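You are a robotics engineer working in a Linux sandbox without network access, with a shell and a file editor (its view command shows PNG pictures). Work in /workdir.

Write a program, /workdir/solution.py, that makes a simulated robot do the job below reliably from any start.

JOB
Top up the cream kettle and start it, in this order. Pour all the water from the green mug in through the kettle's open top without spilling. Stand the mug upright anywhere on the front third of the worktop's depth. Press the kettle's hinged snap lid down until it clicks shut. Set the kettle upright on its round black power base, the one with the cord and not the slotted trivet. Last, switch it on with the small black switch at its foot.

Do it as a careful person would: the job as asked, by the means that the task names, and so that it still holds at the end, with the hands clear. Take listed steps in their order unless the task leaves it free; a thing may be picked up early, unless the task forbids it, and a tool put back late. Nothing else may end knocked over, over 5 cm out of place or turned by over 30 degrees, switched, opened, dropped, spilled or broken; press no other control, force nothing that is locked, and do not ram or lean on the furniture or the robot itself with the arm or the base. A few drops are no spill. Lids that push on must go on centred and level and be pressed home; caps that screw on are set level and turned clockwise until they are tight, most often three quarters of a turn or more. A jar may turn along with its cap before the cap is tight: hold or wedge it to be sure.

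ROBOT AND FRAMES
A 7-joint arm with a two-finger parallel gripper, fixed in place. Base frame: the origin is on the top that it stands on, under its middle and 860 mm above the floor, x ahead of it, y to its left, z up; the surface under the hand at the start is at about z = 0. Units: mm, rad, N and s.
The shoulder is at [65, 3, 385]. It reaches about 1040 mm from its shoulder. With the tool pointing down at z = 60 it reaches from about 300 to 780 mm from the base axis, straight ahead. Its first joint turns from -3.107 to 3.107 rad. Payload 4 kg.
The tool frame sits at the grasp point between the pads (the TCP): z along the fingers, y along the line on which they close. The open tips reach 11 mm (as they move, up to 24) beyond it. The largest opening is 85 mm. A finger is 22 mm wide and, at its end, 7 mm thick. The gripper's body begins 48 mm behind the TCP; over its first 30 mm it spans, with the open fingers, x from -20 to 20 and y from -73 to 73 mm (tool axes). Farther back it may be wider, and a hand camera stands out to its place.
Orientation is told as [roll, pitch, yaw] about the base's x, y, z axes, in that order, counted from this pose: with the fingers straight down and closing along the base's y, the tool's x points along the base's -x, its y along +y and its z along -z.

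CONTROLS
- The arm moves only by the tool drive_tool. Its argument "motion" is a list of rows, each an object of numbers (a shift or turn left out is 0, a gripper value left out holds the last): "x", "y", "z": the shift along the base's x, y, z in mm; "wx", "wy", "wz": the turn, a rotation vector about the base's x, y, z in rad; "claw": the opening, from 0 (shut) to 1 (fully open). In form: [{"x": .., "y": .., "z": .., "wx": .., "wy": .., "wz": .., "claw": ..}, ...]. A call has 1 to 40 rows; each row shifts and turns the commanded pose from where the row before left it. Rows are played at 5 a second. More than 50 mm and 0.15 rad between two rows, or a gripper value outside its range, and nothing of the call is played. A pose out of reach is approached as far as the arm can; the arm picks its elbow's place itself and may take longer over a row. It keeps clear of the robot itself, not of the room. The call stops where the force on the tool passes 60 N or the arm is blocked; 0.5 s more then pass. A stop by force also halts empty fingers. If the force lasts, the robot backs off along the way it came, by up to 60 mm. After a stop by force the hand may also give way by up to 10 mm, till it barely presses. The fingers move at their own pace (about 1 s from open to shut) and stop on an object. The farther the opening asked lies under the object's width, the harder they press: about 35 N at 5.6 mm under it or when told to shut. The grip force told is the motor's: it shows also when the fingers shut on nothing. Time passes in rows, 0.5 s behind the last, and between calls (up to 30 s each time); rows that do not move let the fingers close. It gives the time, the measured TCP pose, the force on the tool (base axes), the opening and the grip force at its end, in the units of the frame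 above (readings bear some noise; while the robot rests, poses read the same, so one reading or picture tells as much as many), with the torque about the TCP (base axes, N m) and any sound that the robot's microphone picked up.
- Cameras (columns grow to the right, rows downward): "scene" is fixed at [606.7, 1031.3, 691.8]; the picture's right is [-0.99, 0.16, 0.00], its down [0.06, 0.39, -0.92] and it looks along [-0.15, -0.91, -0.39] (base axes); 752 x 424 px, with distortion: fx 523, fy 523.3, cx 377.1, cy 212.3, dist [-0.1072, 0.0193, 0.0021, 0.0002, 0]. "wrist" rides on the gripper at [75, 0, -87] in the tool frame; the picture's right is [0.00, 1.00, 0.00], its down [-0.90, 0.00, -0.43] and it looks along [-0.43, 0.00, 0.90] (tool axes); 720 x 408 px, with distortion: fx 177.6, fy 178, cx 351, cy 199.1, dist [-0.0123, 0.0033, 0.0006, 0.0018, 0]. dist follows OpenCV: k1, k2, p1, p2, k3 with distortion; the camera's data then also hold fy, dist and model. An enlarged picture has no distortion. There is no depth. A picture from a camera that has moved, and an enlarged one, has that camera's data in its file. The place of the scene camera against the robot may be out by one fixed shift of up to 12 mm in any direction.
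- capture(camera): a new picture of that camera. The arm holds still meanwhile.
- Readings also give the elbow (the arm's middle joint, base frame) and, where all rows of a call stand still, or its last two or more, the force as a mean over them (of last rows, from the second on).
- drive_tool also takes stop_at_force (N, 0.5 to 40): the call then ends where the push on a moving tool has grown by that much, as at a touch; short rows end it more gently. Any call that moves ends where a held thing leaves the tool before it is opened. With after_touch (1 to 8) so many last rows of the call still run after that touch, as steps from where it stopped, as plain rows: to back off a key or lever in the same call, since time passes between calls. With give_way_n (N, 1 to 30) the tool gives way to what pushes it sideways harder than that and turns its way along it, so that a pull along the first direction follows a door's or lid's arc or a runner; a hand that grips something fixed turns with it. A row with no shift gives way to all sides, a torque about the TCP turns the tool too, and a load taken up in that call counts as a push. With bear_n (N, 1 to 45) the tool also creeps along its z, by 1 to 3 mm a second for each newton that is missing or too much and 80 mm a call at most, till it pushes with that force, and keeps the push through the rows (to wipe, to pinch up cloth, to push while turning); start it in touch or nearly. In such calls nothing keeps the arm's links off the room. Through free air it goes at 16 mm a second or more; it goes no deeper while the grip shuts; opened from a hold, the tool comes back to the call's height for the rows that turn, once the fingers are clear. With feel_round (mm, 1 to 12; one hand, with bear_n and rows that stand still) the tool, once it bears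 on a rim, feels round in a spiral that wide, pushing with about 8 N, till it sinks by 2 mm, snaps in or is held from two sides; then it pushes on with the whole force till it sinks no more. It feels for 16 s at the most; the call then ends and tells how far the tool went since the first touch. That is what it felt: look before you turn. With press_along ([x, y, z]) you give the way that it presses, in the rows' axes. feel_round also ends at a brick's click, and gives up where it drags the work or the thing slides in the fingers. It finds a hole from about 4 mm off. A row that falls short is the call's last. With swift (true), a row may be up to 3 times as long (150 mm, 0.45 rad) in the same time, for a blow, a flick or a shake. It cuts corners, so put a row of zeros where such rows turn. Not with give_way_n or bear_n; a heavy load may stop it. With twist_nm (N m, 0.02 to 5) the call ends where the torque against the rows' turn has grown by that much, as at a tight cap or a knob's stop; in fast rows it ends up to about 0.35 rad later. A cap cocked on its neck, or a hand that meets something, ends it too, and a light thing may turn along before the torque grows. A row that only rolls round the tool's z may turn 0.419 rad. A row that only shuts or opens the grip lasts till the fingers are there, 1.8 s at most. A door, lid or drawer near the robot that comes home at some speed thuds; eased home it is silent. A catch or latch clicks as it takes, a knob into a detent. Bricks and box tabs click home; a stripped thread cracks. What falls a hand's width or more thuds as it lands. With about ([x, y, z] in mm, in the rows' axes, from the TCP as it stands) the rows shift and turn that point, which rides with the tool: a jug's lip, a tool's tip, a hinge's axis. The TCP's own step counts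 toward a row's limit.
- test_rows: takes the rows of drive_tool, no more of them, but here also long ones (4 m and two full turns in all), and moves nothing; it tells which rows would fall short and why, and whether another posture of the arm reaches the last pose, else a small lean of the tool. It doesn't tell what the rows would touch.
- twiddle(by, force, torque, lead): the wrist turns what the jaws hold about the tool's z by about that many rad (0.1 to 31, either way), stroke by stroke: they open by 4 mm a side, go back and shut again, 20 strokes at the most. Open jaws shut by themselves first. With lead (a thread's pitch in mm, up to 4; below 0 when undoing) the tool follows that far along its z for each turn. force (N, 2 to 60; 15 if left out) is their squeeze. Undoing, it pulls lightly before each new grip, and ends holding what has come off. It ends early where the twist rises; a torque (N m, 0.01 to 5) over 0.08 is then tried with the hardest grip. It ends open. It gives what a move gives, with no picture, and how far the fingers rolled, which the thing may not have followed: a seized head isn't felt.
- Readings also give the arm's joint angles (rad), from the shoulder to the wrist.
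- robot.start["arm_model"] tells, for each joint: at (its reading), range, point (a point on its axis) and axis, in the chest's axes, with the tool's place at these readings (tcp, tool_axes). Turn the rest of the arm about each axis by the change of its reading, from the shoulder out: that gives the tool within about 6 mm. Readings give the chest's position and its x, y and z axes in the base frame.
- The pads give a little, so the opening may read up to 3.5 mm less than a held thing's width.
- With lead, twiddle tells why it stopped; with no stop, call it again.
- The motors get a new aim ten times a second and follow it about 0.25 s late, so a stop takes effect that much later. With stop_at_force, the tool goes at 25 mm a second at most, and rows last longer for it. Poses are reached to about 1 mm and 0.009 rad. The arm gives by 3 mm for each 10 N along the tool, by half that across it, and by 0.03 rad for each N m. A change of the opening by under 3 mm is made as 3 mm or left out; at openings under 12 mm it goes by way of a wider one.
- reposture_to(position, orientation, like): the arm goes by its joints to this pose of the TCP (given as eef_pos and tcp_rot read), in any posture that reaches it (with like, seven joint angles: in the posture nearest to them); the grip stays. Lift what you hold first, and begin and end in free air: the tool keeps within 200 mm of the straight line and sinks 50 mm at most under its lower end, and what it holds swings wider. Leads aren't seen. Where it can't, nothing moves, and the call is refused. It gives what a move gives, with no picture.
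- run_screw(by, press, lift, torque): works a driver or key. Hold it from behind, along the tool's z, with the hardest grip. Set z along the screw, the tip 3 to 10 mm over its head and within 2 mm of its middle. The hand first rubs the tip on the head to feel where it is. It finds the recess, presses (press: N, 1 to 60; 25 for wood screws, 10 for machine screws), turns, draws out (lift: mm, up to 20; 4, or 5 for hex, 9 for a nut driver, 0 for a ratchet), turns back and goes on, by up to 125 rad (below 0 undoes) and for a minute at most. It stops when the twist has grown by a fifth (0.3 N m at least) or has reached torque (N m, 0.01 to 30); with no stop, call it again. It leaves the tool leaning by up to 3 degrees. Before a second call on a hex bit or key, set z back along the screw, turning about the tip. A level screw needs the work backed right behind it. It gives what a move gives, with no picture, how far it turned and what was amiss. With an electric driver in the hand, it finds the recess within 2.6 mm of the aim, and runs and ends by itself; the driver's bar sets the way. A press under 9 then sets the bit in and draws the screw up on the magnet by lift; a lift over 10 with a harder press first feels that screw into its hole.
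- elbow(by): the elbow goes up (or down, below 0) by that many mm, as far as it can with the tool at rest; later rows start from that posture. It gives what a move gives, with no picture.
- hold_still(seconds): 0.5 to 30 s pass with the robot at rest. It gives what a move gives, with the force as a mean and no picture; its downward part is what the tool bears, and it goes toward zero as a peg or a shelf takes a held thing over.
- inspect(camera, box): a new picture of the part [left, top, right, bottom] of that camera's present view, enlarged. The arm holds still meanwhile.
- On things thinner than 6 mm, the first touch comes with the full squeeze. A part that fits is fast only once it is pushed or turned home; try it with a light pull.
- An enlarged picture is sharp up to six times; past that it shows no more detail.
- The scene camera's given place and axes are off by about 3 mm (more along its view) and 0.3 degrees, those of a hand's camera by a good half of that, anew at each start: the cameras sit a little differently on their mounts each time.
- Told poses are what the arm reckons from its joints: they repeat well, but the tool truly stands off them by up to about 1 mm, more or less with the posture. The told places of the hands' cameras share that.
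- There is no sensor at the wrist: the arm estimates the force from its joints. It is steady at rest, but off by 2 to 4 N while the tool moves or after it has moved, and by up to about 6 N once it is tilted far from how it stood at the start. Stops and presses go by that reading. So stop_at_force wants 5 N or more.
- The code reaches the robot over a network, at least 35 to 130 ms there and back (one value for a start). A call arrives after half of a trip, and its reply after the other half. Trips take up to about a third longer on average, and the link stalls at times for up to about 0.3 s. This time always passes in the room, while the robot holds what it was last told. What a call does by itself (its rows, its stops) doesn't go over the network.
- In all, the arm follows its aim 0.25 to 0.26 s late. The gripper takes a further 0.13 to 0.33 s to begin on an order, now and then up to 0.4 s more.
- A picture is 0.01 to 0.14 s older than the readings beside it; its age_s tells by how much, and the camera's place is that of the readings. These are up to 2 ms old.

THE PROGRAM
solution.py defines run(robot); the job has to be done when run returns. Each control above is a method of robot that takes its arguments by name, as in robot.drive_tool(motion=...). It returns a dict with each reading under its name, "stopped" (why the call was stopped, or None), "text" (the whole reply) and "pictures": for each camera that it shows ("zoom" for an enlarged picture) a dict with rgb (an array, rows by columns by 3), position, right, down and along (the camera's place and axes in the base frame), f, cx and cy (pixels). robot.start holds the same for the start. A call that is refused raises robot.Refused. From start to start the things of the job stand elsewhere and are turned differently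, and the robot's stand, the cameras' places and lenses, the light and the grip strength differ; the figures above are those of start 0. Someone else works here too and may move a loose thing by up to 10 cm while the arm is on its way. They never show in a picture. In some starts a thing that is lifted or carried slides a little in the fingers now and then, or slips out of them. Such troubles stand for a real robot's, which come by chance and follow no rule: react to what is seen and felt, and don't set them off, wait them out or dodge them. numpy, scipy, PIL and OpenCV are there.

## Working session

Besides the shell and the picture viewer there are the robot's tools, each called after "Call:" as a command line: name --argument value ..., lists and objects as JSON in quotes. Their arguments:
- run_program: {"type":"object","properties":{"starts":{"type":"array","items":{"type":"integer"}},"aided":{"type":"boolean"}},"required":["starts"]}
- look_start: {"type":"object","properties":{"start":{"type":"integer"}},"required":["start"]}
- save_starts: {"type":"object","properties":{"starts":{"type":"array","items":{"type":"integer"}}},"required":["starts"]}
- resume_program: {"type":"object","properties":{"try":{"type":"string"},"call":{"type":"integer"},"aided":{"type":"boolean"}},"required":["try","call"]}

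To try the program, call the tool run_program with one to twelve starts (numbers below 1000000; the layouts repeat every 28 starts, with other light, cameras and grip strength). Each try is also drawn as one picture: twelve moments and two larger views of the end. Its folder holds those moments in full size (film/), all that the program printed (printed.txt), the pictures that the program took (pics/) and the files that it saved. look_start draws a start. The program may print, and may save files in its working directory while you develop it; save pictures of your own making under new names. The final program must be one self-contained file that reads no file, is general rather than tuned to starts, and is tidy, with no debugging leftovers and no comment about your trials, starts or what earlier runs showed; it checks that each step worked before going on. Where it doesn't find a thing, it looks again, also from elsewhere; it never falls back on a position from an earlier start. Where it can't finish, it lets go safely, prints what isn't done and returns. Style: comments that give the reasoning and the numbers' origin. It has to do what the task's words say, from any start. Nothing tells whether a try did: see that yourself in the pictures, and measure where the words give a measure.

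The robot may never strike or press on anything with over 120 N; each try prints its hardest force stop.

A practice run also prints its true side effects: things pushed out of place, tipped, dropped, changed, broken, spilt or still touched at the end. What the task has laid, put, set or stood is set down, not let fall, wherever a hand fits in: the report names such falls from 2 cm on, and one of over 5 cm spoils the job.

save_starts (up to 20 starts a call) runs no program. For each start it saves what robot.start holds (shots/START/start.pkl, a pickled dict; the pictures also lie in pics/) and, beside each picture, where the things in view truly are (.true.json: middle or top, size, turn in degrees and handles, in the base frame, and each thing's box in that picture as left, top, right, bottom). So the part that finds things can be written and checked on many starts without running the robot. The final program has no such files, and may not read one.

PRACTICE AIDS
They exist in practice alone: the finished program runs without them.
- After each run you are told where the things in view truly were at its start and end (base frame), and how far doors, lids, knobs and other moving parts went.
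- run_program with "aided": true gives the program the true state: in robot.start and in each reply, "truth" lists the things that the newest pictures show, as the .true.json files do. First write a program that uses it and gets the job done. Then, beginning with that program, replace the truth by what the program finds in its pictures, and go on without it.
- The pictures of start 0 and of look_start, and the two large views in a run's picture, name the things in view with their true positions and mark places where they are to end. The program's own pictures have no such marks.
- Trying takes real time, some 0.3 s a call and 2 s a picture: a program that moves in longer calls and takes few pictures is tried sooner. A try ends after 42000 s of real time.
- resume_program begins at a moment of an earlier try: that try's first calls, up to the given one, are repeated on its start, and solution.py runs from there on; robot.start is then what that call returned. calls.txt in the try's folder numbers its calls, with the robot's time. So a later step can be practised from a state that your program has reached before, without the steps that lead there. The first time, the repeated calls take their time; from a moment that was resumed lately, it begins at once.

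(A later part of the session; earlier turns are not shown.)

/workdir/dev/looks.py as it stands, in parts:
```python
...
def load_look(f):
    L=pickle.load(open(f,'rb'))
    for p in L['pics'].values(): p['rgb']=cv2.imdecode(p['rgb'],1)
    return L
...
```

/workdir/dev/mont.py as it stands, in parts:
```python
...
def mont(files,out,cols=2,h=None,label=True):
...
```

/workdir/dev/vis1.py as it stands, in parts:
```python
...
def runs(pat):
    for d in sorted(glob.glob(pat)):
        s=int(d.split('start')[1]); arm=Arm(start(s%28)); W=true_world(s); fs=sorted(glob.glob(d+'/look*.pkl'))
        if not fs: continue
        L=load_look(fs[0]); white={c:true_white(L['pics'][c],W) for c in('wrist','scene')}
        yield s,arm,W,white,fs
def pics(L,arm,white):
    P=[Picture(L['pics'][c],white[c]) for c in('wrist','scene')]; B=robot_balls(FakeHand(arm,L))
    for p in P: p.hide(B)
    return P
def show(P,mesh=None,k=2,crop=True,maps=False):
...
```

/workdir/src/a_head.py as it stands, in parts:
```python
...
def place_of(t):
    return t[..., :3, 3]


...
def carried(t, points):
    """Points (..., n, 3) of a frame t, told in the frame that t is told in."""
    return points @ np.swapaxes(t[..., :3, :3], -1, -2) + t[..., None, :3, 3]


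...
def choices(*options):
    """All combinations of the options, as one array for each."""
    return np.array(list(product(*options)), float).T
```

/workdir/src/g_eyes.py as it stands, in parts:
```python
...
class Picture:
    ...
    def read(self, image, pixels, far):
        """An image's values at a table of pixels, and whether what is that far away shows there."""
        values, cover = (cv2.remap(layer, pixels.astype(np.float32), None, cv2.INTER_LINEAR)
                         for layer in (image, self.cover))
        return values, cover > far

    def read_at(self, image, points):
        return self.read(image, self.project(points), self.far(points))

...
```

```bash
cd /workdir && cat src/d_ways.py; cat dev/mk.sh dev/x_common.py dev/stub.py
```

```text
# ---------------------------------------------------------------- ways to do each step
# Each function gives the costs of many ways and a function that makes the legs of some.

STAND_OFF = 90.0  # the hand stops this far short of a thing and looks at it again
HOVER = 25.0  # a carried thing's last stop over the place where it is set down
OVER_LID, OVER_CLUTTER = 335.0, CLUTTER + 40  # carrying heights; the open lid's top is at 305
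OPENING = {"mug": FULL_OPENING, "kettle": 46.0}  # 11 mm on each side of the kettle's handle
GRIP_WIDTH = {"mug": 2 * MUG_RADIUS, "kettle": 2 * KETTLE_HANDLE_RADIUS}
WEIGHT = {"mug": 6.0, "kettle": 15.0}  # with their water, as the arm feels them
CAMERA = np.array([75, 0, -87.0])  # the wrist camera's place in the tool's frame


def slanted(turn, dip):
    """The direction with this heading that points down by this angle."""
    return times(np.cos(dip), heading(turn)) - times(np.sin(dip), UP)


def at_height(t, z):
    return raised(t, z - t[..., 2, 3])


def across(start, spot, swing, z, steps=9):
    """Paths of an upright thing at the height z to a spot, turning by swing on the way."""
    share = np.linspace(0, 1, steps)
    places = place_of(start) + times(share, (spot - place_of(start))[..., None, :])
    return at_height(upright(places, yaw_of(start) + swing[:, None] * share), z)


def swings(start, yaw, long_way):
    """The turn from a pose's yaw to another yaw, the short or the long way round."""
    swing = wrapped(yaw - yaw_of(start))
    return swing - long_way * np.sign(swing) * 2 * np.pi


def taking(grip, name):
    """The legs on which the open hand comes to a grip along its fingers."""
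    return [Leg(chain(backed(grip, STAND_OFF)), OPENING[name]),
            Leg(chain(backed(grip, STAND_OFF / 2), grip), OPENING[name], 6, (name,))]


def leaving(grip, name):
    return [Leg(chain(grip, backed(grip, STAND_OFF), steps=2), OPENING[name], 6, (name,))]


def holding(path, grip, name, margin=10.0, on=None):
    """The leg on which the hand carries a thing along a path of that thing."""
    load = (MUG_BALLS if name == "mug" else KETTLE_BALLS, inverse(grip), (name, on))
    return [Leg(path @ grip[..., None, :, :], GRIP_WIDTH[name] + 8 * (name == "kettle"), margin, (name,),
                load, 0.0 if on else WEIGHT[name])]


def view_ways(points, steep):
    """Poses from which the wrist camera sees these points, the more `steep` the more from
    right above. The fingers leave it free from 20 degrees over their line to 30 under it."""
    middle = points.mean(0) * [1, 1, 0]
    toward = np.arctan2(middle[1], middle[0])
    short, aside, z, dip, roll = choices([0, 70, 140, 220, 300], [-100, 0, 100], [430, 510, 590],
                                         np.arange(45, 91, 15) * DEG, np.array([0, 90, -90, 180]) * DEG)
    eyes = carried(upright(middle, toward), np.column_stack([-short, aside, z]))
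    cameras = aimed(eyes, slanted(toward, dip), heading(toward) + UP) @ upright((0, 0, 0), roll)
    x, y, far = np.moveaxis(carried(inverse(cameras), points), -1, 0)
    seen = (np.abs(np.arctan2(x, far) + 5 * DEG) < 25 * DEG) & (np.abs(y) < 1.5 * far)
    cost = (3 * (1 - seen.mean(1)) + steep * np.hypot(short, aside) / z + z / 1000 + 0.05 * np.abs(roll)
            + RANDOM.uniform(0, 0.15, len(z)))
    return cost, lambda i: [Leg(chain(cameras[i] @ pose(-CAMERA)), FULL_OPENING, 45)]


def front_spots(world, away_from, apart):
    """Places along the middle of the front third, the better the farther from a thing."""
    x, y = choices(np.arange(-700, -160, 30), -DEPTH / 6 + np.array([-35, 0, 35]))
    spots = carried(world.room, np.column_stack([x, y, 0 * x]))
    crowded = np.maximum(apart - np.linalg.norm(spots - place_of(away_from), axis=1), 0)
    return spots, crowded / 150 + np.abs(y + DEPTH / 6) / 200


def mug_grips(turn, dip, z, short):
    """Tool poses in the mug's frame across its middle, if the mug leaves room for them."""
    grips = backed(aimed(times(z, UP), slanted(turn, dip), heading(turn) + UP), short)
    handle = least_gap(lambda p: to_line(p, MUG_HANDLE), grips, finger_balls(80)) - MUG_HANDLE_RADIUS
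    return grips[np.minimum(least_gap(to_mug, grips, PALM_BALLS), handle) > 4.5]


# To pour, the hand comes almost level with the mug's handle beyond the fingertips. It holds
# the mug at half its height, 5 mm short of its axis so that the palm clears the rim.
# Where there is no room for that, it comes more steeply and has to hold it higher.
POUR_GRIPS = np.concatenate([
    mug_grips(*choices(np.arange(-50, 51, 10) * DEG, np.array([14, 22]) * DEG, [48], [5])),
    mug_grips(*choices(np.r_[-50:51:20, 150:211:20] * DEG, np.array([36, 52]) * DEG, [64], [5]))])
TOP_GRIPS = mug_grips(*choices(np.r_[-45:46:15, 135:226:15] * DEG, np.array([55, 70, 85]) * DEG, [66], [0]))

# The lip's height over the kettle's rim at each tilt, so that the mug's wall and foot clear
# the rim by 15 mm. Water first runs back along the wall, so the lip starts past the middle.
POUR_TILT = np.array([0, 15, 30, 45, 60, 75, 90, 102, 114]) * DEG
POUR_HEIGHT = np.array([122, 118, 106, 88, 66, 44, 26, 20, 20])
POUR_AHEAD = np.array([10, 10, 12, 14, 14, 12, 7, 1, -5])


def pouring(middle, lip, toward):
    """The mug's poses as it tilts over the point of its rim at the angle `lip`."""
    middle, lip, toward = (np.asarray(v)[:, None] for v in (middle, lip, toward))
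    where = middle + times(POUR_AHEAD, heading(toward)) + times(POUR_HEIGHT, UP)
    tilt = turned(times(POUR_TILT, heading(toward + np.pi / 2)))
    return (pose(where, tilt) @ upright((0, 0, 0), toward - lip)
            @ pose(-MUG_RADIUS * heading(lip) - MUG_HEIGHT * UP))


def pour_ways(world, mug, held=None):
    """From the mug's pose to the end of the pour. The open lid often forces the mug higher.
    Water that meets a finger or the handle is thrown about, so the lip keeps from both."""
    grips = POUR_GRIPS if held is None else held[None]
    which, aside, toward, extra, shy = choices(
        range(len(grips)), np.arange(-52.5, 53, 15) * DEG, np.arange(0, 360, 10) * DEG,
        [5, 35, 65, 100, 115], [0, 8])
    which = which.astype(int)
    lip = wrapped(np.arctan2(grips[which, 1, 2], grips[which, 0, 2]) + aside)
    swing = swings(mug, toward - lip, 0)
    cost = (extra / 110 + shy / 40 + 0.6 * (aside / (60 * DEG)) ** 4 + 0.1 * np.abs(swing)
            + np.maximum(60 - np.abs(lip) / DEG, 0) / 50 + 0.5 * (grips[which, 2, 2] < -0.5))
    middle = carried(world.kettle, times(-shy, EX) + times(KETTLE_HEIGHT + extra, UP))

    def legs(i):
        grip, pour = grips[which[i]], pouring(middle[i], lip[i], toward[i])
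        over = across(mug, place_of(pour[:, 0]), swing[i], OVER_LID)
        lift = taking(mug @ grip, "mug") + holding(
            chain(raised(mug, HOVER), over[:, 0], steps=4), grip, "mug")
        return (lift if held is None else []) + holding(over, grip, "mug") + holding(
            np.concatenate([chain(over[:, -1], pour[:, 0], steps=2), pour[:, 1:]], 1), grip, "mug", 12)

    return np.where(np.abs(lip) > 39 * DEG, cost, np.inf), legs


def down_ways(world, name, thing, grip, hold, here):
    """From a thing's pose in the air to a place on the front third, and off it. The place is
    well away from the other thing, or, with `here`, right below if that is free."""
    spots, cost = front_spots(world, world.kettle if name == "mug" else world.mug, 380)
    if here and -DEPTH / 3 + 45 < place_of(inverse(world.room) @ thing)[1] < -45:
        spots, cost = np.vstack([spots, place_of(thing)]), np.r_[cost + 1, 0]
    which, swing, z = choices(range(len(spots)), np.arange(-240, 241, 15) * DEG,
                              np.unique(np.maximum(thing[2, 3], [HOVER, OVER_CLUTTER, OVER_LID])))
    which = which.astype(int)

    def legs(i):
        over = across(thing, spots[which[i]], swing[i], z[i, None], 13)
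        down = chain(over[:, -1], at_height(over[:, -1], HOVER), steps=4)
        return (holding(chain(thing, over[:, 0], steps=3)[:, 1:], hold, name, 0, "top")
                + holding(over, hold, name, 5) + holding(down, hold, name, 5)
                + leaving(at_height(over[:, -1], 0) @ grip, name))

    return cost[which] + 0.08 * np.abs(swing) + (z - thing[2, 3]) / 200, legs


def shift_ways(world, name, goal):
    """To stand the mug or the kettle at a goal from where it can be taken for its step.
    The mug is lifted from above; the kettle is drawn over the worktop."""
    thing = getattr(world, name)
    grips, costs, z = ((TOP_GRIPS, 1 + TOP_GRIPS[:, 2, 2], HOVER) if name == "mug"
                       else (DRAW_GRIPS, DRAW_COSTS, 0))
    which, long_way = choices(range(len(grips)), [0, 1]).astype(int)
    grip, swing = grips[which], swings(thing, yaw_of(goal), long_way)

    def legs(i):
        path = across(thing, place_of(goal), swing[i], z, 13)
        return (taking(thing @ grip[i], name) + holding(path[:, 1:], grip[i], name, 5, "top")
                + leaving(goal @ grip[i], name))

    return np.where(np.abs(swing) < 230 * DEG, costs[which] + 0.2 * np.abs(swing), np.inf), legs


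def pointing(lean, toward, roll):
    """Poses of the shut hand, leaning to point toward a heading, that have the lowest part of
    the fingertips at the origin: the middle of their end, of an edge, or a corner."""
    tools = aimed((0, 0, 0), slanted(toward, np.pi / 2 - lean), heading(toward) + UP) @ upright((0, 0, 0), roll)
    corners = carried(tools, np.array([[x, y, tip_reach(0)] for x in (-10, 10) for y in (-6, 6)]))
    weight = np.exp(-corners[..., 2:] / 1.5)
    lowest = (weight * corners).sum(1) / weight.sum(1)
    lowest[:, 2] = corners[..., 2].min(1)
    return pose(-lowest) @ tools


def pressing(spot, hands, touch):
    """The legs on which the fingertips come to a spot and straight down on it."""
    on = pose(spot) @ hands
    return [Leg(chain(backed(raised(on, 20), STAND_OFF)), 0), Leg(chain(raised(on, 20)), 0, 7),
            Leg(chain(raised(on, -4)), 0, 4, (touch,))]


def lid_ways(world):
    """The fingertips sweep the open lid over by its knob; a lid that lies on its catch they
    press straight down on its knob, since a push from the side would slide the kettle."""
    lean, toward, roll = choices(np.array([6, 18, 30, 42, 54]) * DEG, np.arange(0, 360, 20) * DEG,
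                                 np.array([0, 90, -90]) * DEG)
    hands = pointing(lean, toward, roll)
    knob = carried(lid_frame(world.lid), KNOB[None])[0]
    behind, swept, knob = carried(world.kettle, knob + np.array([[42, 0, -4], [-50, 0, -4], [0, 0, 0]]))

    def legs(i):
        if world.lid < LID_OPEN / 2:
            return pressing(knob, hands[i], "lid")
        start = pose(behind) @ hands[i]
        return [Leg(chain(backed(start, STAND_OFF)), 0), Leg(chain(start), 0, 10),
                Leg(chain(pose(swept) @ hands[i]), 0, 10, ("lid",))]

    return lean ** 2 + 0.15 * np.abs(roll), legs


def switch_ways(world):
    """The hand leans in from outside, so that it clears the kettle's body and handle."""
    lean, aside, roll = choices(np.array([12, 24, 36]) * DEG, np.arange(-60, 61, 30) * DEG,
                                np.array([0, 90, -90, 180]) * DEG)
    paddle = world.kettle @ switch_frame()
    hands = pointing(lean, yaw_of(paddle) + np.pi + aside, roll)
    return (lean ** 2 + 0.1 * np.abs(aside) + 0.15 * np.abs(roll),
            lambda i: pressing(carried(paddle, PRESS_POINT[None])[0], hands[i], "switch"))


def draw_grips():
    """Tool poses in the kettle's frame that pinch the top bar of its handle from above, and
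    their costs; for a handle that is out of reach, also some that pinch the knob."""
    dip, side = choices(np.arange(75, 126, 10) * DEG, [-1, 1])
    bar = aimed([98, 0, 184], slanted(0 * dip, dip), times(side, EX))
    turn, dip = choices(np.arange(0, 360, 30) * DEG, np.array([55, 70]) * DEG)
    knob = backed(aimed(KNOB - 6 * UP, slanted(turn, dip), UP), tip_reach(2 * KNOB_RADIUS) - 3)
    grips = np.concatenate([bar, knob])
    lid = least_gap(lambda p: to_lid(p, 0), grips, PALM_BALLS)
    return grips[lid > 8], (1 + grips[:, 2, 2] + 1.5 * (np.arange(len(grips)) >= len(bar)))[lid > 8]


def wrench_grips():
    """Tool poses in the kettle's frame with one finger inside the upright bar of the handle
    and one outside it. Pads on the bar's sides would let the 1.5 kg swing down between them;
    for the same reason the fingers lie square to the handle's plane. They dip but little,
    since a steep hand would bear the bar on its very tips."""
    side, dip = choices([-1, 1], np.array([12, 21, 30]) * DEG)
    return backed(aimed([125, 0, 124], slanted(side * 90 * DEG, dip), UP), -5)


def wedged(grips, angle):
    """Such grips, rolled so far that the pads' edges wedge the bar and bear the kettle level."""
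    return grips @ upright((0, 0, 0), angle * np.sign(grips[..., 1, 2]))


def wedge_at(width):
    """That angle, from how far the bar has prised the pads apart."""
    angles = np.linspace(0, 50 * DEG, 26)
    return np.interp(width, GRIP_WIDTH["kettle"] / np.cos(angles) + FINGER_WIDTH * np.tan(angles), angles)


(DRAW_GRIPS, DRAW_COSTS), WRENCH_GRIPS = draw_grips(), wrench_grips()
BASE_YAWS = np.arange(0, 360, 5) * DEG


def base_yaw_costs(arm, world):
    """How well the kettle's handle and switch are clear, and the switch can be pressed, for
    each turn of the kettle on its base."""
    costs = []
    for yaw in BASE_YAWS:
        there = world.but(kettle=upright(place_of(world.base) + BASE_SEAT * UP, yaw), lid=0)
        room = least_gap(lambda p: there.distance(p, ("kettle",)), there.kettle, KETTLE_JUTS)
        cost, legs = switch_ways(there)
        press = spare_room(arm, there, legs(np.arange(len(cost)))) if room > 5 else np.zeros(1)
        costs.append(2 / (1 + (press > 0).sum()) + 4 / room if (press > 0).any() else np.inf)
    return np.array(costs)


def kettle_ways(world, yaw_costs, kettle, grips, holds, taken=False):
    """From the kettle's pose to the base, and off its handle. `grips` are the hand's poses
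    on the standing kettle, `holds` those on the hanging one."""
    which, yaw, long_way = choices(range(len(grips)), range(len(BASE_YAWS)), [0, 1]).astype(int)
    swing = swings(kettle, BASE_YAWS[yaw], long_way)
    dip = -np.arcsin(grips[which, 2, 2])
    cost = yaw_costs[yaw] + 0.1 * np.abs(swing) + 2 * np.maximum(dip - 21 * DEG, 0)
    # Where the base is close under the plug, the wide foot comes down in front of that.
    above = place_of(world.base) + OVER_CLUTTER * UP
    above += world.room[:3, 1] * np.clip(KETTLE_FOOT + 25 - world.distance(above, ("clutter", "kettle")), 0, 25)

    def legs(i):
        grip, hold = grips[which[i]], holds[which[i]]
        over = across(kettle, above, swing[i], OVER_CLUTTER, 13)
        seated = upright(place_of(world.base) + BASE_SEAT * UP, BASE_YAWS[yaw[i]])
        lift = taking(kettle @ grip, "kettle") + holding(
            chain(raised(kettle, HOVER), over[:, 0], steps=2), hold, "kettle", 6)
        down = holding(chain(over[:, -1], raised(seated, 2 * HOVER), steps=2)[:, 1:], hold, "kettle", 4)
        return (([] if taken else lift) + holding(over, hold, "kettle", 6) + down
                + [Leg(chain(seated @ hold), OPENING["kettle"], 6, ("kettle",))]
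                + leaving(seated @ grip, "kettle"))

    return np.where(np.abs(swing) < 260 * DEG, cost, np.inf), legs


def goals(world, name):
    """Where to stand a thing that can't be taken where it is, the likeliest first. The hand
    has most room for the mug from the open front, and for the kettle with its handle toward
    the front or the back."""
    thing, other = (world.mug, world.kettle) if name == "mug" else (world.kettle, world.mug)
    spots, cost = front_spots(world, other, 330)
    cost += np.linalg.norm(spots - place_of(thing), axis=1) / 300
    out = np.linalg.norm(spots[:, :2] - [60, 0], axis=1)
    cost += np.maximum(np.abs(out - (330 if name == "mug" else 560)) - 40, 0) / 80
    which, yaw = choices(range(len(spots)), np.array(
        [-130, -90, -50] if name == "mug" else [-150, -120, -60, -30, 0, 160, 185]) * DEG + yaw_of(world.room))
    cost = cost[which.astype(int)] + 0.25 * np.abs(swings(thing, yaw, 0))
    order = np.argsort(cost + RANDOM.uniform(0, 0.4, len(cost)))[:30]
    return upright(spots[which[order].astype(int)], yaw[order])
#!/bin/bash
cd /workdir; for f in src/?_*.py dev/x_common.py dev/$1; do cat $f; echo; echo; done > solution.py

# ======== dev only
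import os,re,sys,pickle,time,json
sys.path.insert(0,'/workdir/dev'); import truth as TR
np.set_printoptions(precision=2,suppress=True,linewidth=170)
START=int(re.search(r'start(\d+)',os.getcwd()).group(1))
def true_pose(t,off):
    y=t['yaw']*DEG; p=np.array(t['centre'])-off*heading(y); p[2]=0; return upright(p,y)
def true_world(s):
    T=TR.things(s); c,U,V=TR.roomT(s); w=World()
    w.room=upright(c+8*U+9*V,np.arctan2(U[1],U[0])); w.mug=true_pose(T['mug'],19); w.kettle=true_pose(T['kettle'],31.33)
    b=np.array(T['kettle base']['top']); b[2]=0; w.base=upright(b,0)
    def tall(p):
        P=carried(inverse(w.room),p)*[1,1,0]
        d=np.minimum(to_line(P,np.array([[-330,-462,0],[-258,-453,0.]]))-47,to_line(P,np.array([[-330,-348,0],[-278,-358,0.]]))-47)
        d=np.minimum(d,np.minimum(to_line(P,np.array([[-410,-482,0],[-330,-462,0.]])),to_line(P,np.array([[-430,-320,0],[-330,-348,0.]])))-30)
        d=np.minimum(d,to_line(P,np.array([[-500,-450,0],[-505,-335,0.]]))-40)
        return np.minimum(d,300-np.abs(p-place_of(w.base))[...,:2].max(-1))
    w.tall=tall
    return w
def hp(t):
    z=t[:3,2]; return round(np.arctan2(z[1],z[0])/DEG),round(-np.arcsin(z[2])/DEG)
class Spy:
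    """robot wrapper that keeps the truth and logs"""
    def __init__(s,r,verbose=True):
        s.r=r; s.start=dict(r.start); s.Refused=r.Refused; s.T={}; s.n=0; s.v=verbose; s.last={}; s.f=open('spy.txt','w')
        if 'arm_model' not in s.start:
            st=pickle.load(open(f'/workdir/shots/{START%28}/start.pkl','rb')); s.start['arm_model']=st['arm_model']
        s.upd(r.start)
    def upd(s,r):
        ch=[]
        for t in r.get('truth',[]):
            if t['name']=='mug' and t['centre'][2]==628: continue
            if t['name'] not in ('mug','kettle','kettle lid','kettle switch','kettle base') or t['name']=='kettle base' and 'top' not in t: continue
            v=[t.get(k) for k in ('centre','top','yaw','tilt','now') if k in t]
            if t['name'] in('kettle lid','kettle switch'): v=round(t['now'])
            if s.last.get(t['name'],v)!=v: ch.append((t['name'].replace('kettle ',''),v))
            s.last[t['name']]=v; s.T[t['name']]=t
        return ch
    def __getattr__(s,name):
        f=getattr(s.r,name)
        def g(**k):
            r=f(**k); s.n+=1; ch=s.upd(r)
            if s.v and ('eef_pos' in r and (name!='reposture_to' or r['stopped']) or ch):
                print(' ',s.n,sys._getframe(3).f_code.co_name[:9],name[:5],*([r['time_s'],np.round(r['eef_pos']).astype(int),'F',np.round(r['wrist_force']).astype(int),'w',r['grip_width'],round(r['finger_force']),(r['stopped'] or '')[:60],r.get('heard','')] if 'eef_pos' in r else []),str(ch).replace('.0,',',').replace('.0]',']').replace("'",'') if ch else '',flush=True,file=s.f)
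            return r
        return g
exec(open('/workdir/dev/tru.py').read())
def packed(p):
    p=dict(p); p['rgb']=cv2.imencode('.png',np.ascontiguousarray(p['rgb']))[1]; return p
class Eyes:
    def __init__(s,robot,hand): s.r=robot; s.h=hand; s.n=0; s.W=true_world(START); s.T={}; s.rec=None; os.makedirs('looks',exist_ok=True)
    def look(s):
        a=s.r.capture(camera='wrist'); b=s.r.capture(camera='scene'); s.T=merged(a,b); s.n+=1
        s.rec=dict(pics={'wrist':packed(a['pictures']['wrist']),'scene':packed(b['pictures']['scene'])},tool=s.h.tool,q=s.h.q,width=s.h.width,T=s.T,calls=[],call=s.r.n,by=[f.name for f in __import__('traceback').extract_stack()[-5:-1]])
        s.log()
    def log(s,*c):
        if s.rec is None: return
        if c: s.rec['calls'].append(c)
        pickle.dump(s.rec,open(f'look{s.n:02d}.pkl','wb'))
    def room(s,g): s.log('room',g); return s.W.room
    def find(s,name,w):
        p=truth_pose(s.T,name); s.log('find',name,getattr(w,name),w.lid,p)
        if p is None or tilt_of(p)>8*DEG: return None
        return upright(place_of(p),yaw_of(p))
    def in_hand(s,name,g):
        p=truth_pose(s.T,name,g); s.log('in_hand',name,g,p)
        if p is not None:
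            d=gap_between(g@pose(50*UP),p@pose(50*UP)); print('   hold',name,'d',d[0].round(),(d[1]/DEG).round(),'tilt',round(tilt_of(p)/DEG),file=s.r.f)
        return p
    def lid(s,w):
        a=s.T['kettle lid']['now']*DEG if 'kettle lid' in s.T else w.lid; s.log('lid',a); return LID_OPEN if a>.7 else LID_AJAR
    def tall(s,w):
        s.log('tall'); return s.W.tall
_run=run
def run(robot):
    R=Spy(robot); t=time.time()
    try: _run(R)
    finally: print('calls',R.n,'real %.0f cpu %.0f'%(time.time()-t,time.process_time())); R.f.close()
```

```bash
cd /workdir && cat dev/load.py dev/vis1.py dev/v11.py dev/v13.py dev/looks.py; cat dev/tru.py | head -120
```

```text
import sys,glob,pickle,time,json; sys.path.insert(0,'/workdir/dev')
for _f in sorted(glob.glob('/workdir/src/?_*.py')): exec(compile(open(_f).read(),_f,'exec'))
import truth as TR
np.set_printoptions(precision=2,suppress=True,linewidth=170)
def true_pose(t,off):
    y=t['yaw']*DEG; p=np.array(t['centre'])-off*heading(y); p[2]=0; return upright(p,y)
def true_world(s):
    T=TR.things(s); c,U,V=TR.roomT(s); w=World()
    w.room=upright(c+8*U+9*V,np.arctan2(U[1],U[0])); w.mug=true_pose(T['mug'],19); w.kettle=true_pose(T['kettle'],31.33)
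    b=np.array(T['kettle base']['top']); b[2]=0; w.base=upright(b,0)
    def tall(p):
        P=carried(inverse(w.room),p)*[1,1,0]
        d=np.minimum(to_line(P,np.array([[-330,-462,0],[-258,-453,0.]]))-47,to_line(P,np.array([[-330,-348,0],[-278,-358,0.]]))-47)
        d=np.minimum(d,np.minimum(to_line(P,np.array([[-410,-482,0],[-330,-462,0.]])),to_line(P,np.array([[-430,-320,0],[-330,-348,0.]])))-30)
        d=np.minimum(d,to_line(P,np.array([[-500,-450,0],[-505,-335,0.]]))-40)
        return np.minimum(d,300-np.abs(p-place_of(w.base))[...,:2].max(-1))
    w.tall=tall
    return w
def start(s): return pickle.load(open(f'/workdir/shots/{s}/start.pkl','rb'))
def hp(t): # heading and dip of the tool
    z=t[:3,2]; return round(np.arctan2(z[1],z[0])/DEG),round(-np.arcsin(z[2])/DEG)
def why(arm,w,ways,n=600):
    cost,f=ways; i=np.random.default_rng(0).choice(len(cost),min(n,len(cost)),replace=False); legs=f(i)
    for k,leg in enumerate(legs):
        re=arm.in_reach(leg.path)
        h=least_gap(lambda p:w.distance(p,leg.touch),leg.path,hand_balls(leg.opening))>leg.margin
        print(' leg',k,'reach',re.mean(0),'\n    hand',h.mean(0))
        if leg.load:
            parts,held,touch=leg.load
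            print('    load',(least_gap(lambda p:w.distance(p,touch),leg.path@np.broadcast_to(held,(len(i),4,4))[:,None],parts)>leg.margin).mean(0))
    print(' all',(spare_room(arm,w,legs)>0).mean())
exec(open('/workdir/dev/vis0.py').read())
class FakeHand:
    def __init__(s,arm,L): s.arm=arm; s.tool=L['tool']; s.q=L['q']; s.width=L['width']
def true_white(p,W):
    P=Picture(p,128); pts=carried(W.room,choices(np.arange(-640,-30,20),np.arange(-230,-20,20),[0]).T); px=P.project(pts)[None]
    c=P.read(P.rgb,px,0)[0][0]; c=c[c.sum(1)>0]; c=c[np.argsort(c.sum(1))[len(c)//2:]]; return np.median(c,0)
def runs(pat):
    for d in sorted(glob.glob(pat)):
        s=int(d.split('start')[1]); arm=Arm(start(s%28)); W=true_world(s); fs=sorted(glob.glob(d+'/look*.pkl'))
        if not fs: continue
        L=load_look(fs[0]); white={c:true_white(L['pics'][c],W) for c in('wrist','scene')}
        yield s,arm,W,white,fs
def pics(L,arm,white):
    P=[Picture(L['pics'][c],white[c]) for c in('wrist','scene')]; B=robot_balls(FakeHand(arm,L))
    for p in P: p.hide(B)
    return P
def show(P,mesh=None,k=2,crop=True,maps=False):
    im=(np.clip(P.maps[...,[2,0,1]]*[.5,1,1],0,1)*255).astype(np.uint8) if maps else (255*(P.rgb[:,:,::-1]/255.)**.7).astype(np.uint8)
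    im=cv2.resize(im,None,fx=k,fy=k,interpolation=cv2.INTER_CUBIC); m=cv2.resize(np.uint8(P.cover<FAR),None,fx=k,fy=k,interpolation=cv2.INTER_NEAREST); im[(m>cv2.erode(m,None))]=(255,200,0)
    if mesh is not None:
        o=P.outline(mesh)
        if len(o.points)>3: fr=P.read_at(P.rgb,o.points[None])[1][0]; o=Outline(o.points[fr],o.across[fr],o.colours[fr],o.length)
        if len(o.points)<3: return im
        px=(P.project(o.points)+.5)*k-.5
        for p,c in zip(px,o.colours): cv2.circle(im,tuple(np.rint(p).astype(int)),1,[(0,255,0),(0,255,255),(255,0,255),(255,255,255)][c],-1)
        if crop: a=np.maximum(px.min(0)-30,0).astype(int); b=(px.max(0)+30).astype(int); im=im[a[1]:b[1],a[0]:b[0]]
    return im
mug_mesh=lambda:MUG_MESH
base_mesh=lambda:BASE_MESH
class FakeRobot:
    def capture(s,camera): return {'pictures':{camera:s.pics[camera]}}
def eyes_on(E,L,arm):
    E.hand=FakeHand(arm,L); E.robot.pics=L['pics']; E.look()
def start_look(s):
    st=start(s); return dict(pics=st['pictures'],tool=pose(st['eef_pos'],Rotation.from_euler('xyz',st['tcp_rot']).as_matrix()@FINGERS_DOWN),q=np.array(st['joint angles']),width=st['grip_width'])
def room_err(W,r):
    if r is None: return None
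    return np.r_[place_of(inverse(W.room)@r)[:2],wrapped(yaw_of(r)-yaw_of(W.room))/DEG].round(1)
exec(open('/workdir/dev/vis1.py').read())
import os
R=[]
for s in sorted(map(int,os.listdir('shots'))):
    arm=Arm(start(s)); W=true_world(s); E=Eyes(FakeRobot(),None); eyes_on(E,start_look(s),arm); t=time.time(); r=E.room(None); e=room_err(W,r); R.append(np.r_[e if e is not None else [np.nan]*3,E.score])
    if e is None or (np.abs(e)>[14,10,1]).any() or min(E.score)<.3: print(s,e,np.round(E.score,2),'%.1fs'%(time.time()-t))
print(np.nanmean(R,0),np.nanstd(R,0),np.nanmin(R,0))
for s,arm,W,white,fs in runs('runs/01[6-9]_*'):
    if not os.path.exists(f'shots/{s}'): continue
    E=Eyes(FakeRobot(),None); eyes_on(E,start_look(s),arm); r=E.room(None); eyes_on(E,load_look(fs[0]),arm); r2=E.room(r); print(s,room_err(W,r),room_err(W,r2),np.round(E.score,2),E.whites[0]-white['wrist'])
exec(open('/workdir/dev/vis1.py').read())
rng=np.random.default_rng(int(sys.argv[3]) if len(sys.argv)>3 else 0); OUT=[]
def err(t,p):
    if p is None: return np.full(3,999.)
    d=gap_between(t,p); return np.r_[np.linalg.norm(d[0]),abs(d[1][2])/DEG,np.hypot(*d[1][:2])/DEG]
def noisy(t,a,b): return upright(place_of(t)+np.r_[rng.normal(size=2)*a,0],yaw_of(t)+rng.normal()*b*DEG)
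def moved(t): return upright(place_of(t)+heading(rng.uniform(0,7))*rng.uniform(20,100),yaw_of(t)+rng.normal()*20*DEG)
for s,arm,W,white,fs in runs(sys.argv[1]):
    E=Eyes(FakeRobot(),None); E.whites=[white['wrist'],white['scene']]; eyes_on(E,load_look(fs[0]),arm)
    for f in fs[1:]:
        L=load_look(f); T=truths(L); eyes_on(E,L,arm); by=L['by'][-2]; tag=f'{f[5:8]} {s}:{int(f[-6:-4])} {L["by"][-3][:6]}>{by[:7]}'
        w=World(); w.room=W.room; w.lid=T['lid'] if T['lid'] is not None else 0
        w.lid=0 if w.lid<DEG else LID_AJAR if w.lid<.7 else LID_OPEN
        for c in L['calls']:
            if c[0] in('find','in_hand') and c[2] is not None: setattr(w,c[1],c[2])
        for c in L['calls']:
            if c[0] not in('find','in_hand') or c[-1] is None: continue
            n,t=c[1],c[-1]; t0=time.time(); q=lambda:'q %.2f ev %.0f %s %.1fs'%(E.match.quality,E.match.evidence,None if E.match.lengths is None else E.match.lengths.round(),time.time()-t0)
            def rec(kind,p,bad,extra=''):
                e=err(t,p); 
                if n=='base': e[1]=0
                OUT.append((kind,n,tag,e,E.match.quality,time.time()-t0))
                if bad(e): print(tag,kind,n,e.round(1),q(),extra,flush=True)
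            if c[0]=='in_hand':
                if 'h' in sys.argv[2]:
                    p=E.in_hand(n,w); rec('hand',p,lambda e:e[0]>6 or e[2]>2 or e[1]>6 or E.match.quality<.2)
                    g=L['tool']@pose(np.r_[rng.uniform(-1,1)*(35 if n=='mug' else 10),0,rng.normal()*3],turned(EY*rng.uniform(-1,1)*(.4 if n=='mug' else .1)))@inverse(L['tool'])@t; t0=time.time()
                    p=E.in_hand(n,w.but(**{n:g})); rec('slid',p,lambda e:e[0]>8 or e[2]>4 or e[1]>15,err(t,g).round())
                continue
            if tilt_of(t)>8*DEG: continue
            near=np.linalg.norm(place_of(t)+100*UP-place_of(L['tool']))<(250 if n=='kettle' else 180) and (n=='mug')==(by=='stand_mug' or L['by'][-3]=='pour' or 'shift' in L['by'] and L['width']>80) and not any(x[0]=='in_hand' for x in L['calls'])
            need=by=='survey' and n!='base' or by=='find_base' and n=='base' or by in('come_to','stand_mug','shift','shut_lid','seat_kettle') and near and n!='base'
            if need and 'f' in sys.argv[2]:
                lid0=c[3]; p,lid=E.find(n,w.but(lid=lid0 if n=='kettle' else w.lid,**{n:None if c[2] is None else noisy(c[2],3,2)}))
                rec('first' if c[2] is None else 'find',p,lambda e:e[0]>(8 if by in('survey','find_base') else 4.5) or e[1]>(5 if n=='mug' else 2) or abs(lid-w.lid)>.1 or E.match.quality<.2,f'lid {lid:.2f} {w.lid:.2f} '+(str(E.black) if n=='base' else ''))
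                if c[2] is not None:
                    t0=time.time(); p,lid=E.find(n,w.but(**{n:moved(t)})); rec('findmoved',p,lambda e:e[0]>8 or e[1]>8)
            elif need: E.find(n,w.but(**{n:t}))
            elif 'w' in sys.argv[2]:
                g=noisy(t,2,1); p=E.watch(n,w.but(**{n:g})); rec('watch',p,lambda e:p is not g)
                if rng.uniform()<.4 or n=='kettle':
                    g=moved(t); t0=time.time(); p=E.watch(n,w.but(**{n:g})); rec('watchmoved',p,lambda e:(e[0]>12 or e[1]>12) and (p is not g or n=='kettle'),'kept' if p is g else 'WRONG')
for key in sorted({o[:2] for o in OUT}):
    e=np.array([o[3] for o in OUT if o[:2]==key]); qq=np.array([o[4:] for o in OUT if o[:2]==key])
    print(key,len(e),'med',np.median(e,0).round(1),'p90',np.percentile(e,90,axis=0).round(1),'max',e.max(0).round(1),'q',np.percentile(qq[:,0],[0,10,50]).round(2),'t %.1f'%qq[:,1].mean())
import pickle,cv2,glob,numpy as np
def load_look(f):
    L=pickle.load(open(f,'rb'))
    for p in L['pics'].values(): p['rgb']=cv2.imdecode(p['rgb'],1)
    return L
if __name__=='__main__':
    import sys; sys.path.insert(0,'/workdir/dev'); import mont
    ims=[]
    for f in sorted(glob.glob(sys.argv[1]+'/look*.pkl')):
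        L=load_look(f); im=L['pics'][sys.argv[2]]['rgb'][:,:,::-1].copy()
        cv2.putText(im,f[-6:-4]+' '+'>'.join(L['by'][-3:])+' '+','.join(c[0]+':'+str(c[1])[:6] if c[0] in('find','in_hand') else c[0] for c in L['calls'])[:40],(4,20),0,.6,(0,255,255),1); ims.append(im)
    mont.mont(ims,'/tmp/a.png',4,270)
# ---- truth poses (dev only)
from scipy.optimize import least_squares
def truth_pose(T,name,guess=None):
    t=T.get(name if name!='base' else 'kettle base')
    if t is None: return None
    if name=='base':
        if 'top' not in t: return None
        return upright(np.array(t['top'])*[1,1,0],0)
    off,zc,hd={'mug':(19,47.5,[72.8,0,56]),'kettle':(31.33,98,[125.3,0,113])}[name]
    y=t['yaw']*DEG; g=upright(np.array(t['centre'])-off*heading(y)-zc*UP,y)
    if t['tilt']==0 and name=='mug': return g
    if guess is not None and t['tilt']>20: g=guess
    A=[[off,0,zc],hd]; B=[t['centre'],t['handles'][0]]
    if name=='kettle':
        for k,a in (('kettle lid',[61.5,0,199]),('kettle switch',[36,-62.4,22])):
            if k in T: A.append(a); B.append(T[k]['pivot'])
    A=np.array(A,float); B=np.array(B,float)
    P=lambda x: pose(x[:3])@about(place_of(g),x[3:]/100)@g
    def res(x):
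        p=P(x); r=[(carried(p,A)-B).ravel(),[(tilt_of(p)/DEG-t['tilt'])*(.3 if t['tilt'] else 1)],[wrapped(yaw_of(p)-y)/DEG*(.7 if t['tilt']<60 else 0)]]
        r.append(gap_between(guess if guess is not None else g,p)[1]/DEG*.03)
        return np.concatenate(r)
    return P(least_squares(res,np.full(6,.01)).x)
def merged(*replies):
    T={}
    for r in replies:
        for t in r.get('truth',[]):
            if t['name']=='mug' and t['centre'][2]==628: continue
            if t['name']=='kettle base' and 'top' not in t: T['base body']=t; continue
            T[t['name']]=t
    return T
```

```bash
cd /workdir && export OMP_NUM_THREADS=1 OPENBLAS_NUM_THREADS=1 && (timeout 550 python dev/v11.py > /tmp/v11.txt 2>&1 &) ; timeout 550 python dev/v13.py 'runs/019_start[12]' w 2>&1 | tail -40; cat /tmp/v11.txt
```

```text
019 2:21 run>seat_ke watchmoved mug [  3.7 155.6   0. ] q 0.02 ev 5 [  0. 269.] 0.8s WRONG
('watch', 'base') 14 med [2.8 0.  0. ] p90 [3.5 0.  0. ] max [5.4 0.  0. ] q [-0.    0.08  0.24] t 0.2
('watch', 'kettle') 24 med [2.9 0.6 0.1] p90 [5.1 1.3 0.2] max [6.1 2.  0.2] q [0.3  0.35 0.42] t 0.0
('watch', 'mug') 26 med [2.  0.6 0. ] p90 [2.9 1.4 0. ] max [7.6 1.8 0. ] q [0.31 0.34 0.42] t 0.0
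('watchmoved', 'base') 5 med [66.8  0.   0. ] p90 [81.3  0.   0. ] max [90.4  0.   0. ] q [-0.19 -0.18 -0.16] t 0.4
('watchmoved', 'kettle') 24 med [1.6 0.4 0.1] p90 [3.3 0.7 0.2] max [3.6 1.1 0.2] q [-0.15 -0.13 -0.11] t 1.9
('watchmoved', 'mug') 6 med [2.7 1.2 0. ] p90 [ 4.1 78.6  0. ] max [  4.4 155.6   0. ] q [-0.12 -0.11 -0.03] t 1.1
[-2.73 -1.   -0.19  0.81  1.02] [3.4  2.53 0.21 0.16 0.15] [-11.7   -7.    -0.8    0.42   0.64]
0 [-2.6 -1.1 -0.2] [-2.3 -1.2 -0.4] [0.81 0.9 ] [0. 0. 0.]
3 [ 3.2 -3.1 -0.4] [ 1.4 -1.8 -0.2] [0.89 0.94] [0. 0. 0.]
3 [ 3.2 -3.1 -0.4] [ 2.9 -0.3 -0.2] [0.84 1.27] [3. 3. 3.]
3 [ 3.2 -3.1 -0.4] [ 3.  -1.7 -0.3] [0.82 1.28] [3. 3. 3.]
1 [-4.5 -0.5  0. ] [-1.5 -0.5  0. ] [0.82 0.8 ] [-0.5  0.   0. ]
10 [-0.3 -2.4 -0.4] [-0.6 -1.  -0.2] [0.64 0.69] [0. 0. 0.]
13 [-2.4 -3.4 -0.6] [-0.9 -1.9 -0.6] [0.87 0.91] [0. 1. 0.]
2 [-6.7  0.6  0.1] [-2.5  3.7  0.3] [0.67 0.72] [ 0. -1.  0.]
21 [-0.8 -4.4 -0.1] [-2.3 -1.4 -0.1] [0.61 0.76] [-0.5 -0.5  0.5]
4 [-4.2 -3.9 -0.2] [-1.5  3.5  0. ] [0.75 0.76] [1. 1. 1.]
5 [-9.3 -1.  -0.1] [-4.6  0.6 -0.2] [0.92 0.86] [0. 0. 0.]
6 [ 2.5 -2.7 -0.3] [ 1.4 -2.8 -0.5] [0.98 0.85] [0. 1. 1.]
7 [-0.4  2.6 -0.3] [-0.4  1.1 -0.3] [0.85 0.79] [-1.  0.  0.]
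8 [-4.8 -1.1 -0.1] [-3.1  0.4 -0.2] [0.96 0.88] [0. 0. 1.]
```

```bash
cd /workdir && export OMP_NUM_THREADS=1 OPENBLAS_NUM_THREADS=1 && cat > dev/v17.py <<'EOF'
exec(open('/workdir/dev/vis1.py').read())
import mont
ims=[]
for s,arm,W,white,fs in runs('runs/019_*'):
    if s not in (1,2,6,13,21,10): continue
    for f in fs:
        L=load_look(f)
        if 'find_base' in L['by']:
            P=pics(L,arm,white); ims.append(show(P[0],k=1)); print(s,f[-6:-4],P[0].eye.round(),place_of(W.base).round())
mont.mont(ims,'/tmp/a.png',2,408)
EOF
python dev/v17.py; cat dev/mont.py
```

```text
1 13 [ 314. -387.  590.] [ 717. -496.    0.]
1 14 [ 660. -457.  510.] [ 717. -496.    0.]
10 16 [494. -51. 590.] [858. 156.   0.]
10 17 [789. 143. 510.] [858. 156.   0.]
2 13 [ 297. -348.  510.] [ 694. -500.    0.]
2 14 [ 696. -379.  510.] [ 694. -500.    0.]
21 13 [ -76. -455.  591.] [ 121. -822.    0.]
21 14 [ 111. -753.  510.] [ 121. -822.    0.]
6 16 [ 357. -268.  590.] [ 784. -538.    0.]
6 17 [ 725. -376.  510.] [ 784. -538.    0.]
import sys,cv2,numpy as np
def mont(files,out,cols=2,h=None,label=True):
    ims=[cv2.imread(f) if isinstance(f,str) else f for f in files]
    if h: ims=[cv2.resize(i,(int(i.shape[1]*h/i.shape[0]),h),interpolation=cv2.INTER_AREA if i.shape[0]>h else cv2.INTER_CUBIC) for i in ims]
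    H=max(i.shape[0] for i in ims); W=max(i.shape[1] for i in ims)
    rows=(len(ims)+cols-1)//cols
    M=np.zeros((rows*H,cols*W,3),np.uint8)
    for k,i in enumerate(ims):
        if label and isinstance(files[k],str): cv2.putText(i,files[k].split('/')[-1][:-4],(4,14),0,.5,(0,255,255),1)
        M[k//cols*H:k//cols*H+i.shape[0],k%cols*W:k%cols*W+i.shape[1]]=i
    cv2.imwrite(out,M)
if __name__=='__main__':
    mont(sys.argv[4:],sys.argv[1],int(sys.argv[2]),int(sys.argv[3]) or None)
```

View /tmp/a.png

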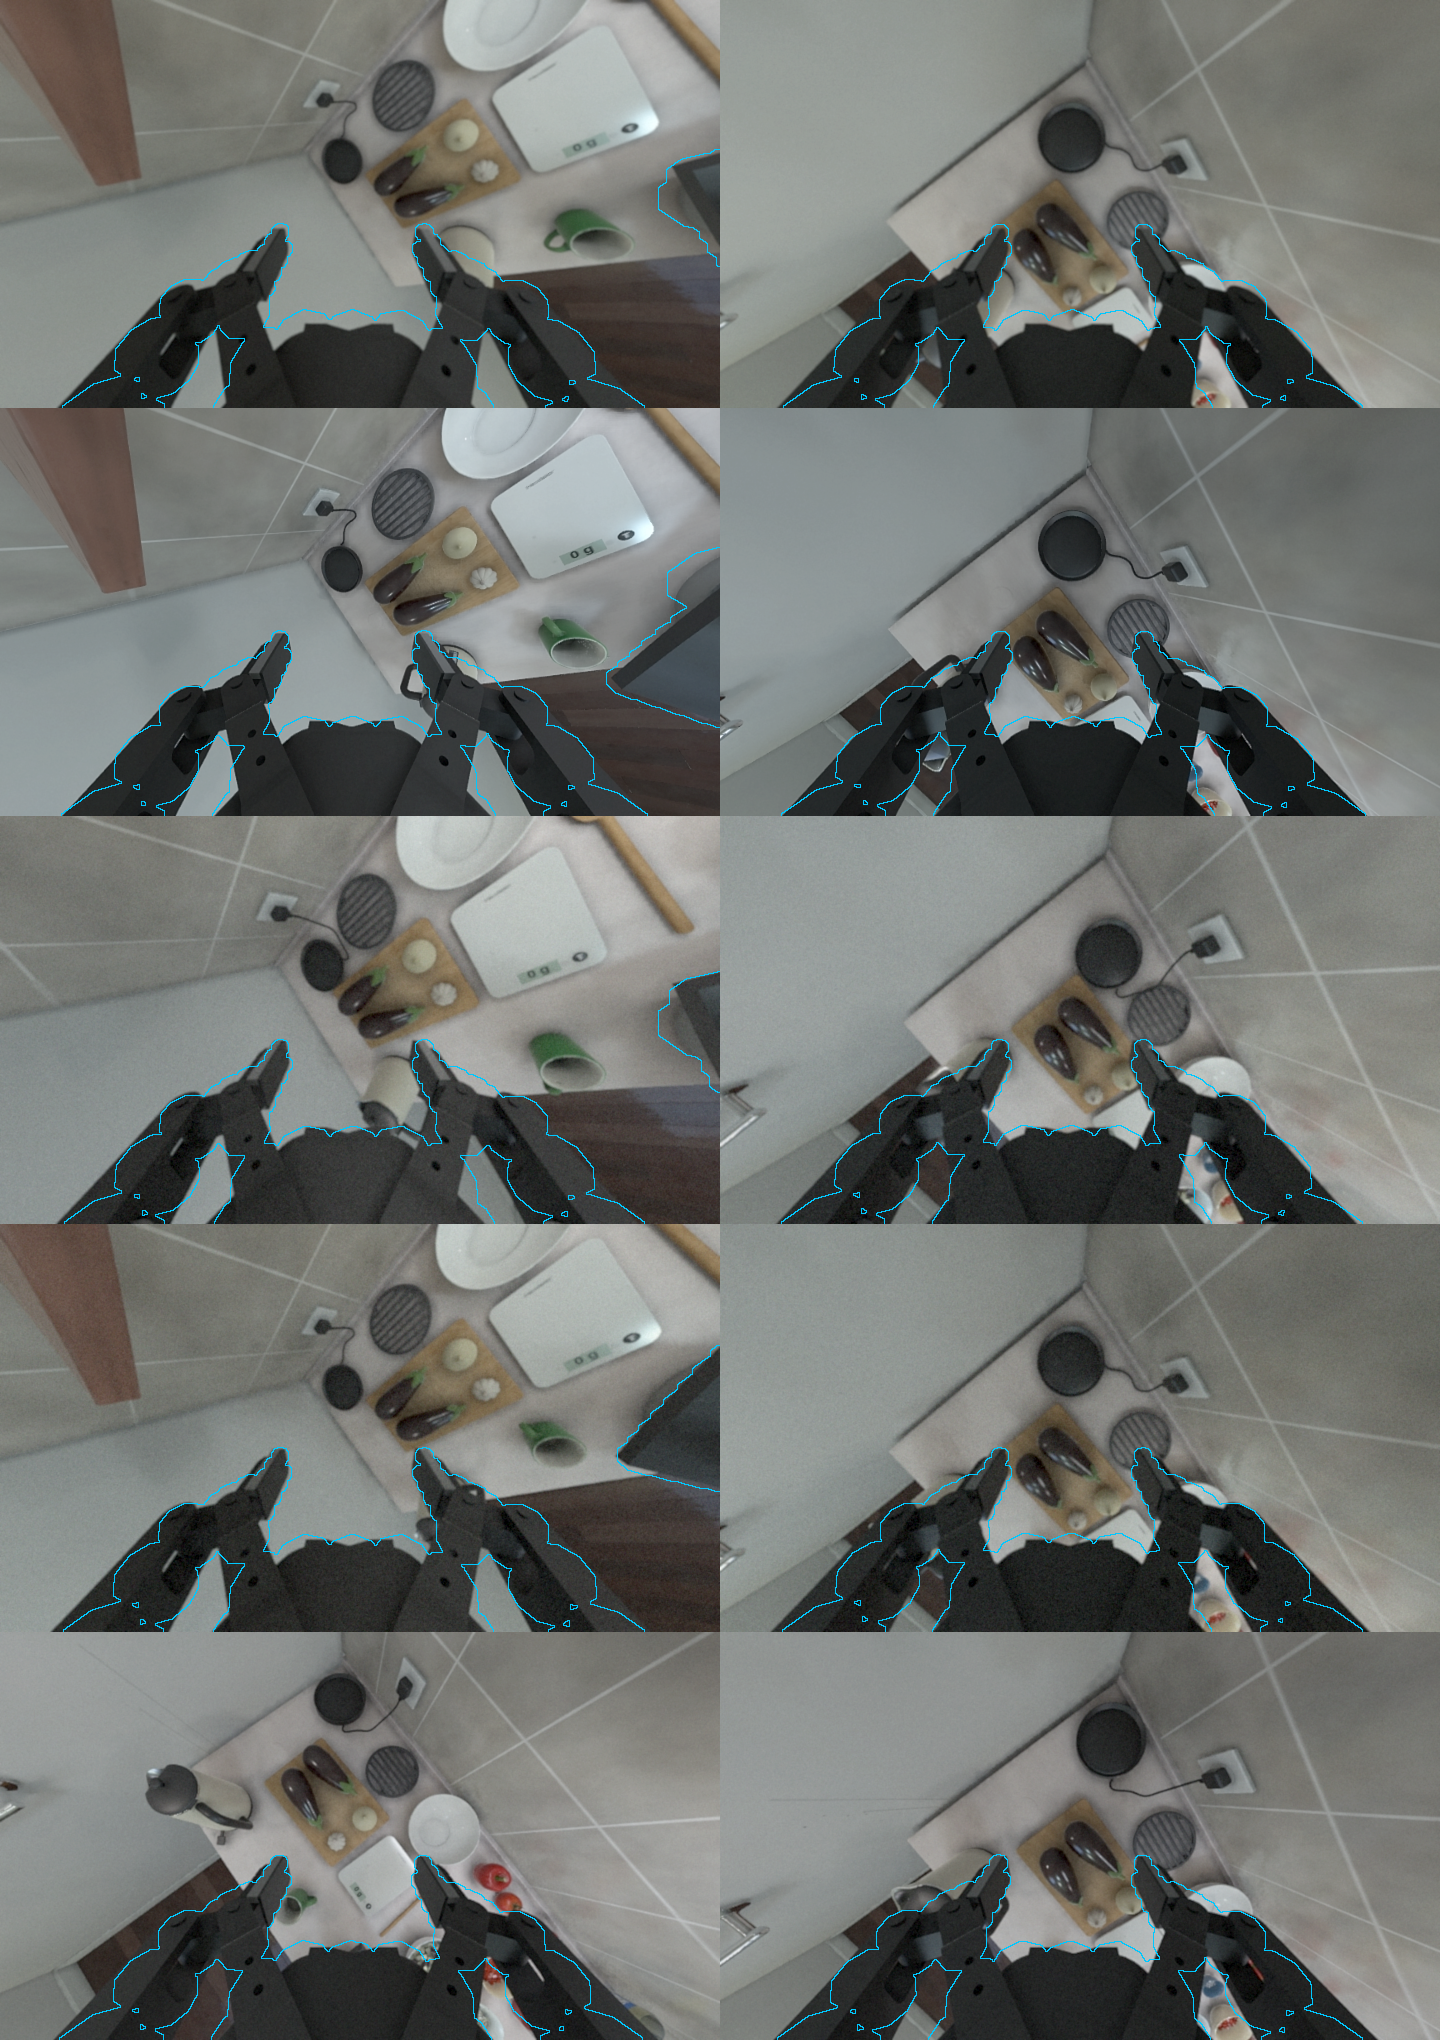

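```bash
cd /workdir && export OMP_NUM_THREADS=1 OPENBLAS_NUM_THREADS=1 && cat > dev/v17.py <<'EOF'
exec(open('/workdir/dev/vis1.py').read())
import mont
ims=[]
for s,arm,W,white,fs in runs('runs/01[6-9]_*'):
    Ls=[L for L in map(load_look,fs) if 'find_base' in L['by']][-2:]
    if len(Ls)<2 or s not in (1,2,6,13,21,319): continue
    if s in [i for i,_ in ims]: continue
    row=[]
    g=carried(W.room,choices(np.arange(-620,0,2),np.arange(-750,-230,2),[55]).T).reshape(310,260,3)
    for L in Ls:
        P=pics(L,arm,white)[0]
        c,free=P.read_at(P.rgb,g); c=c/white['wrist']; m,_=P.read_at(P.maps,g)
        row.append((np.clip(c[...,::-1]*200,0,255)*free[...,None]).astype(np.uint8))
        d=m[...,DARK]; im=np.dstack([(d>.75)*255,(m[...,GREEN]>.4)*255,(d>.88)*255]); im[m[...,CREAM]>.5]=(0,255,255); row.append((im*free[...,None]).astype(np.uint8))
    ims.append((s,np.hstack(row)))
print([s for s,_ in ims]); mont.mont([i for _,i in ims],'/tmp/a.png',2,None)
EOF
python dev/v17.py
```

```text
[1, 2, 21, 319, 6]
```

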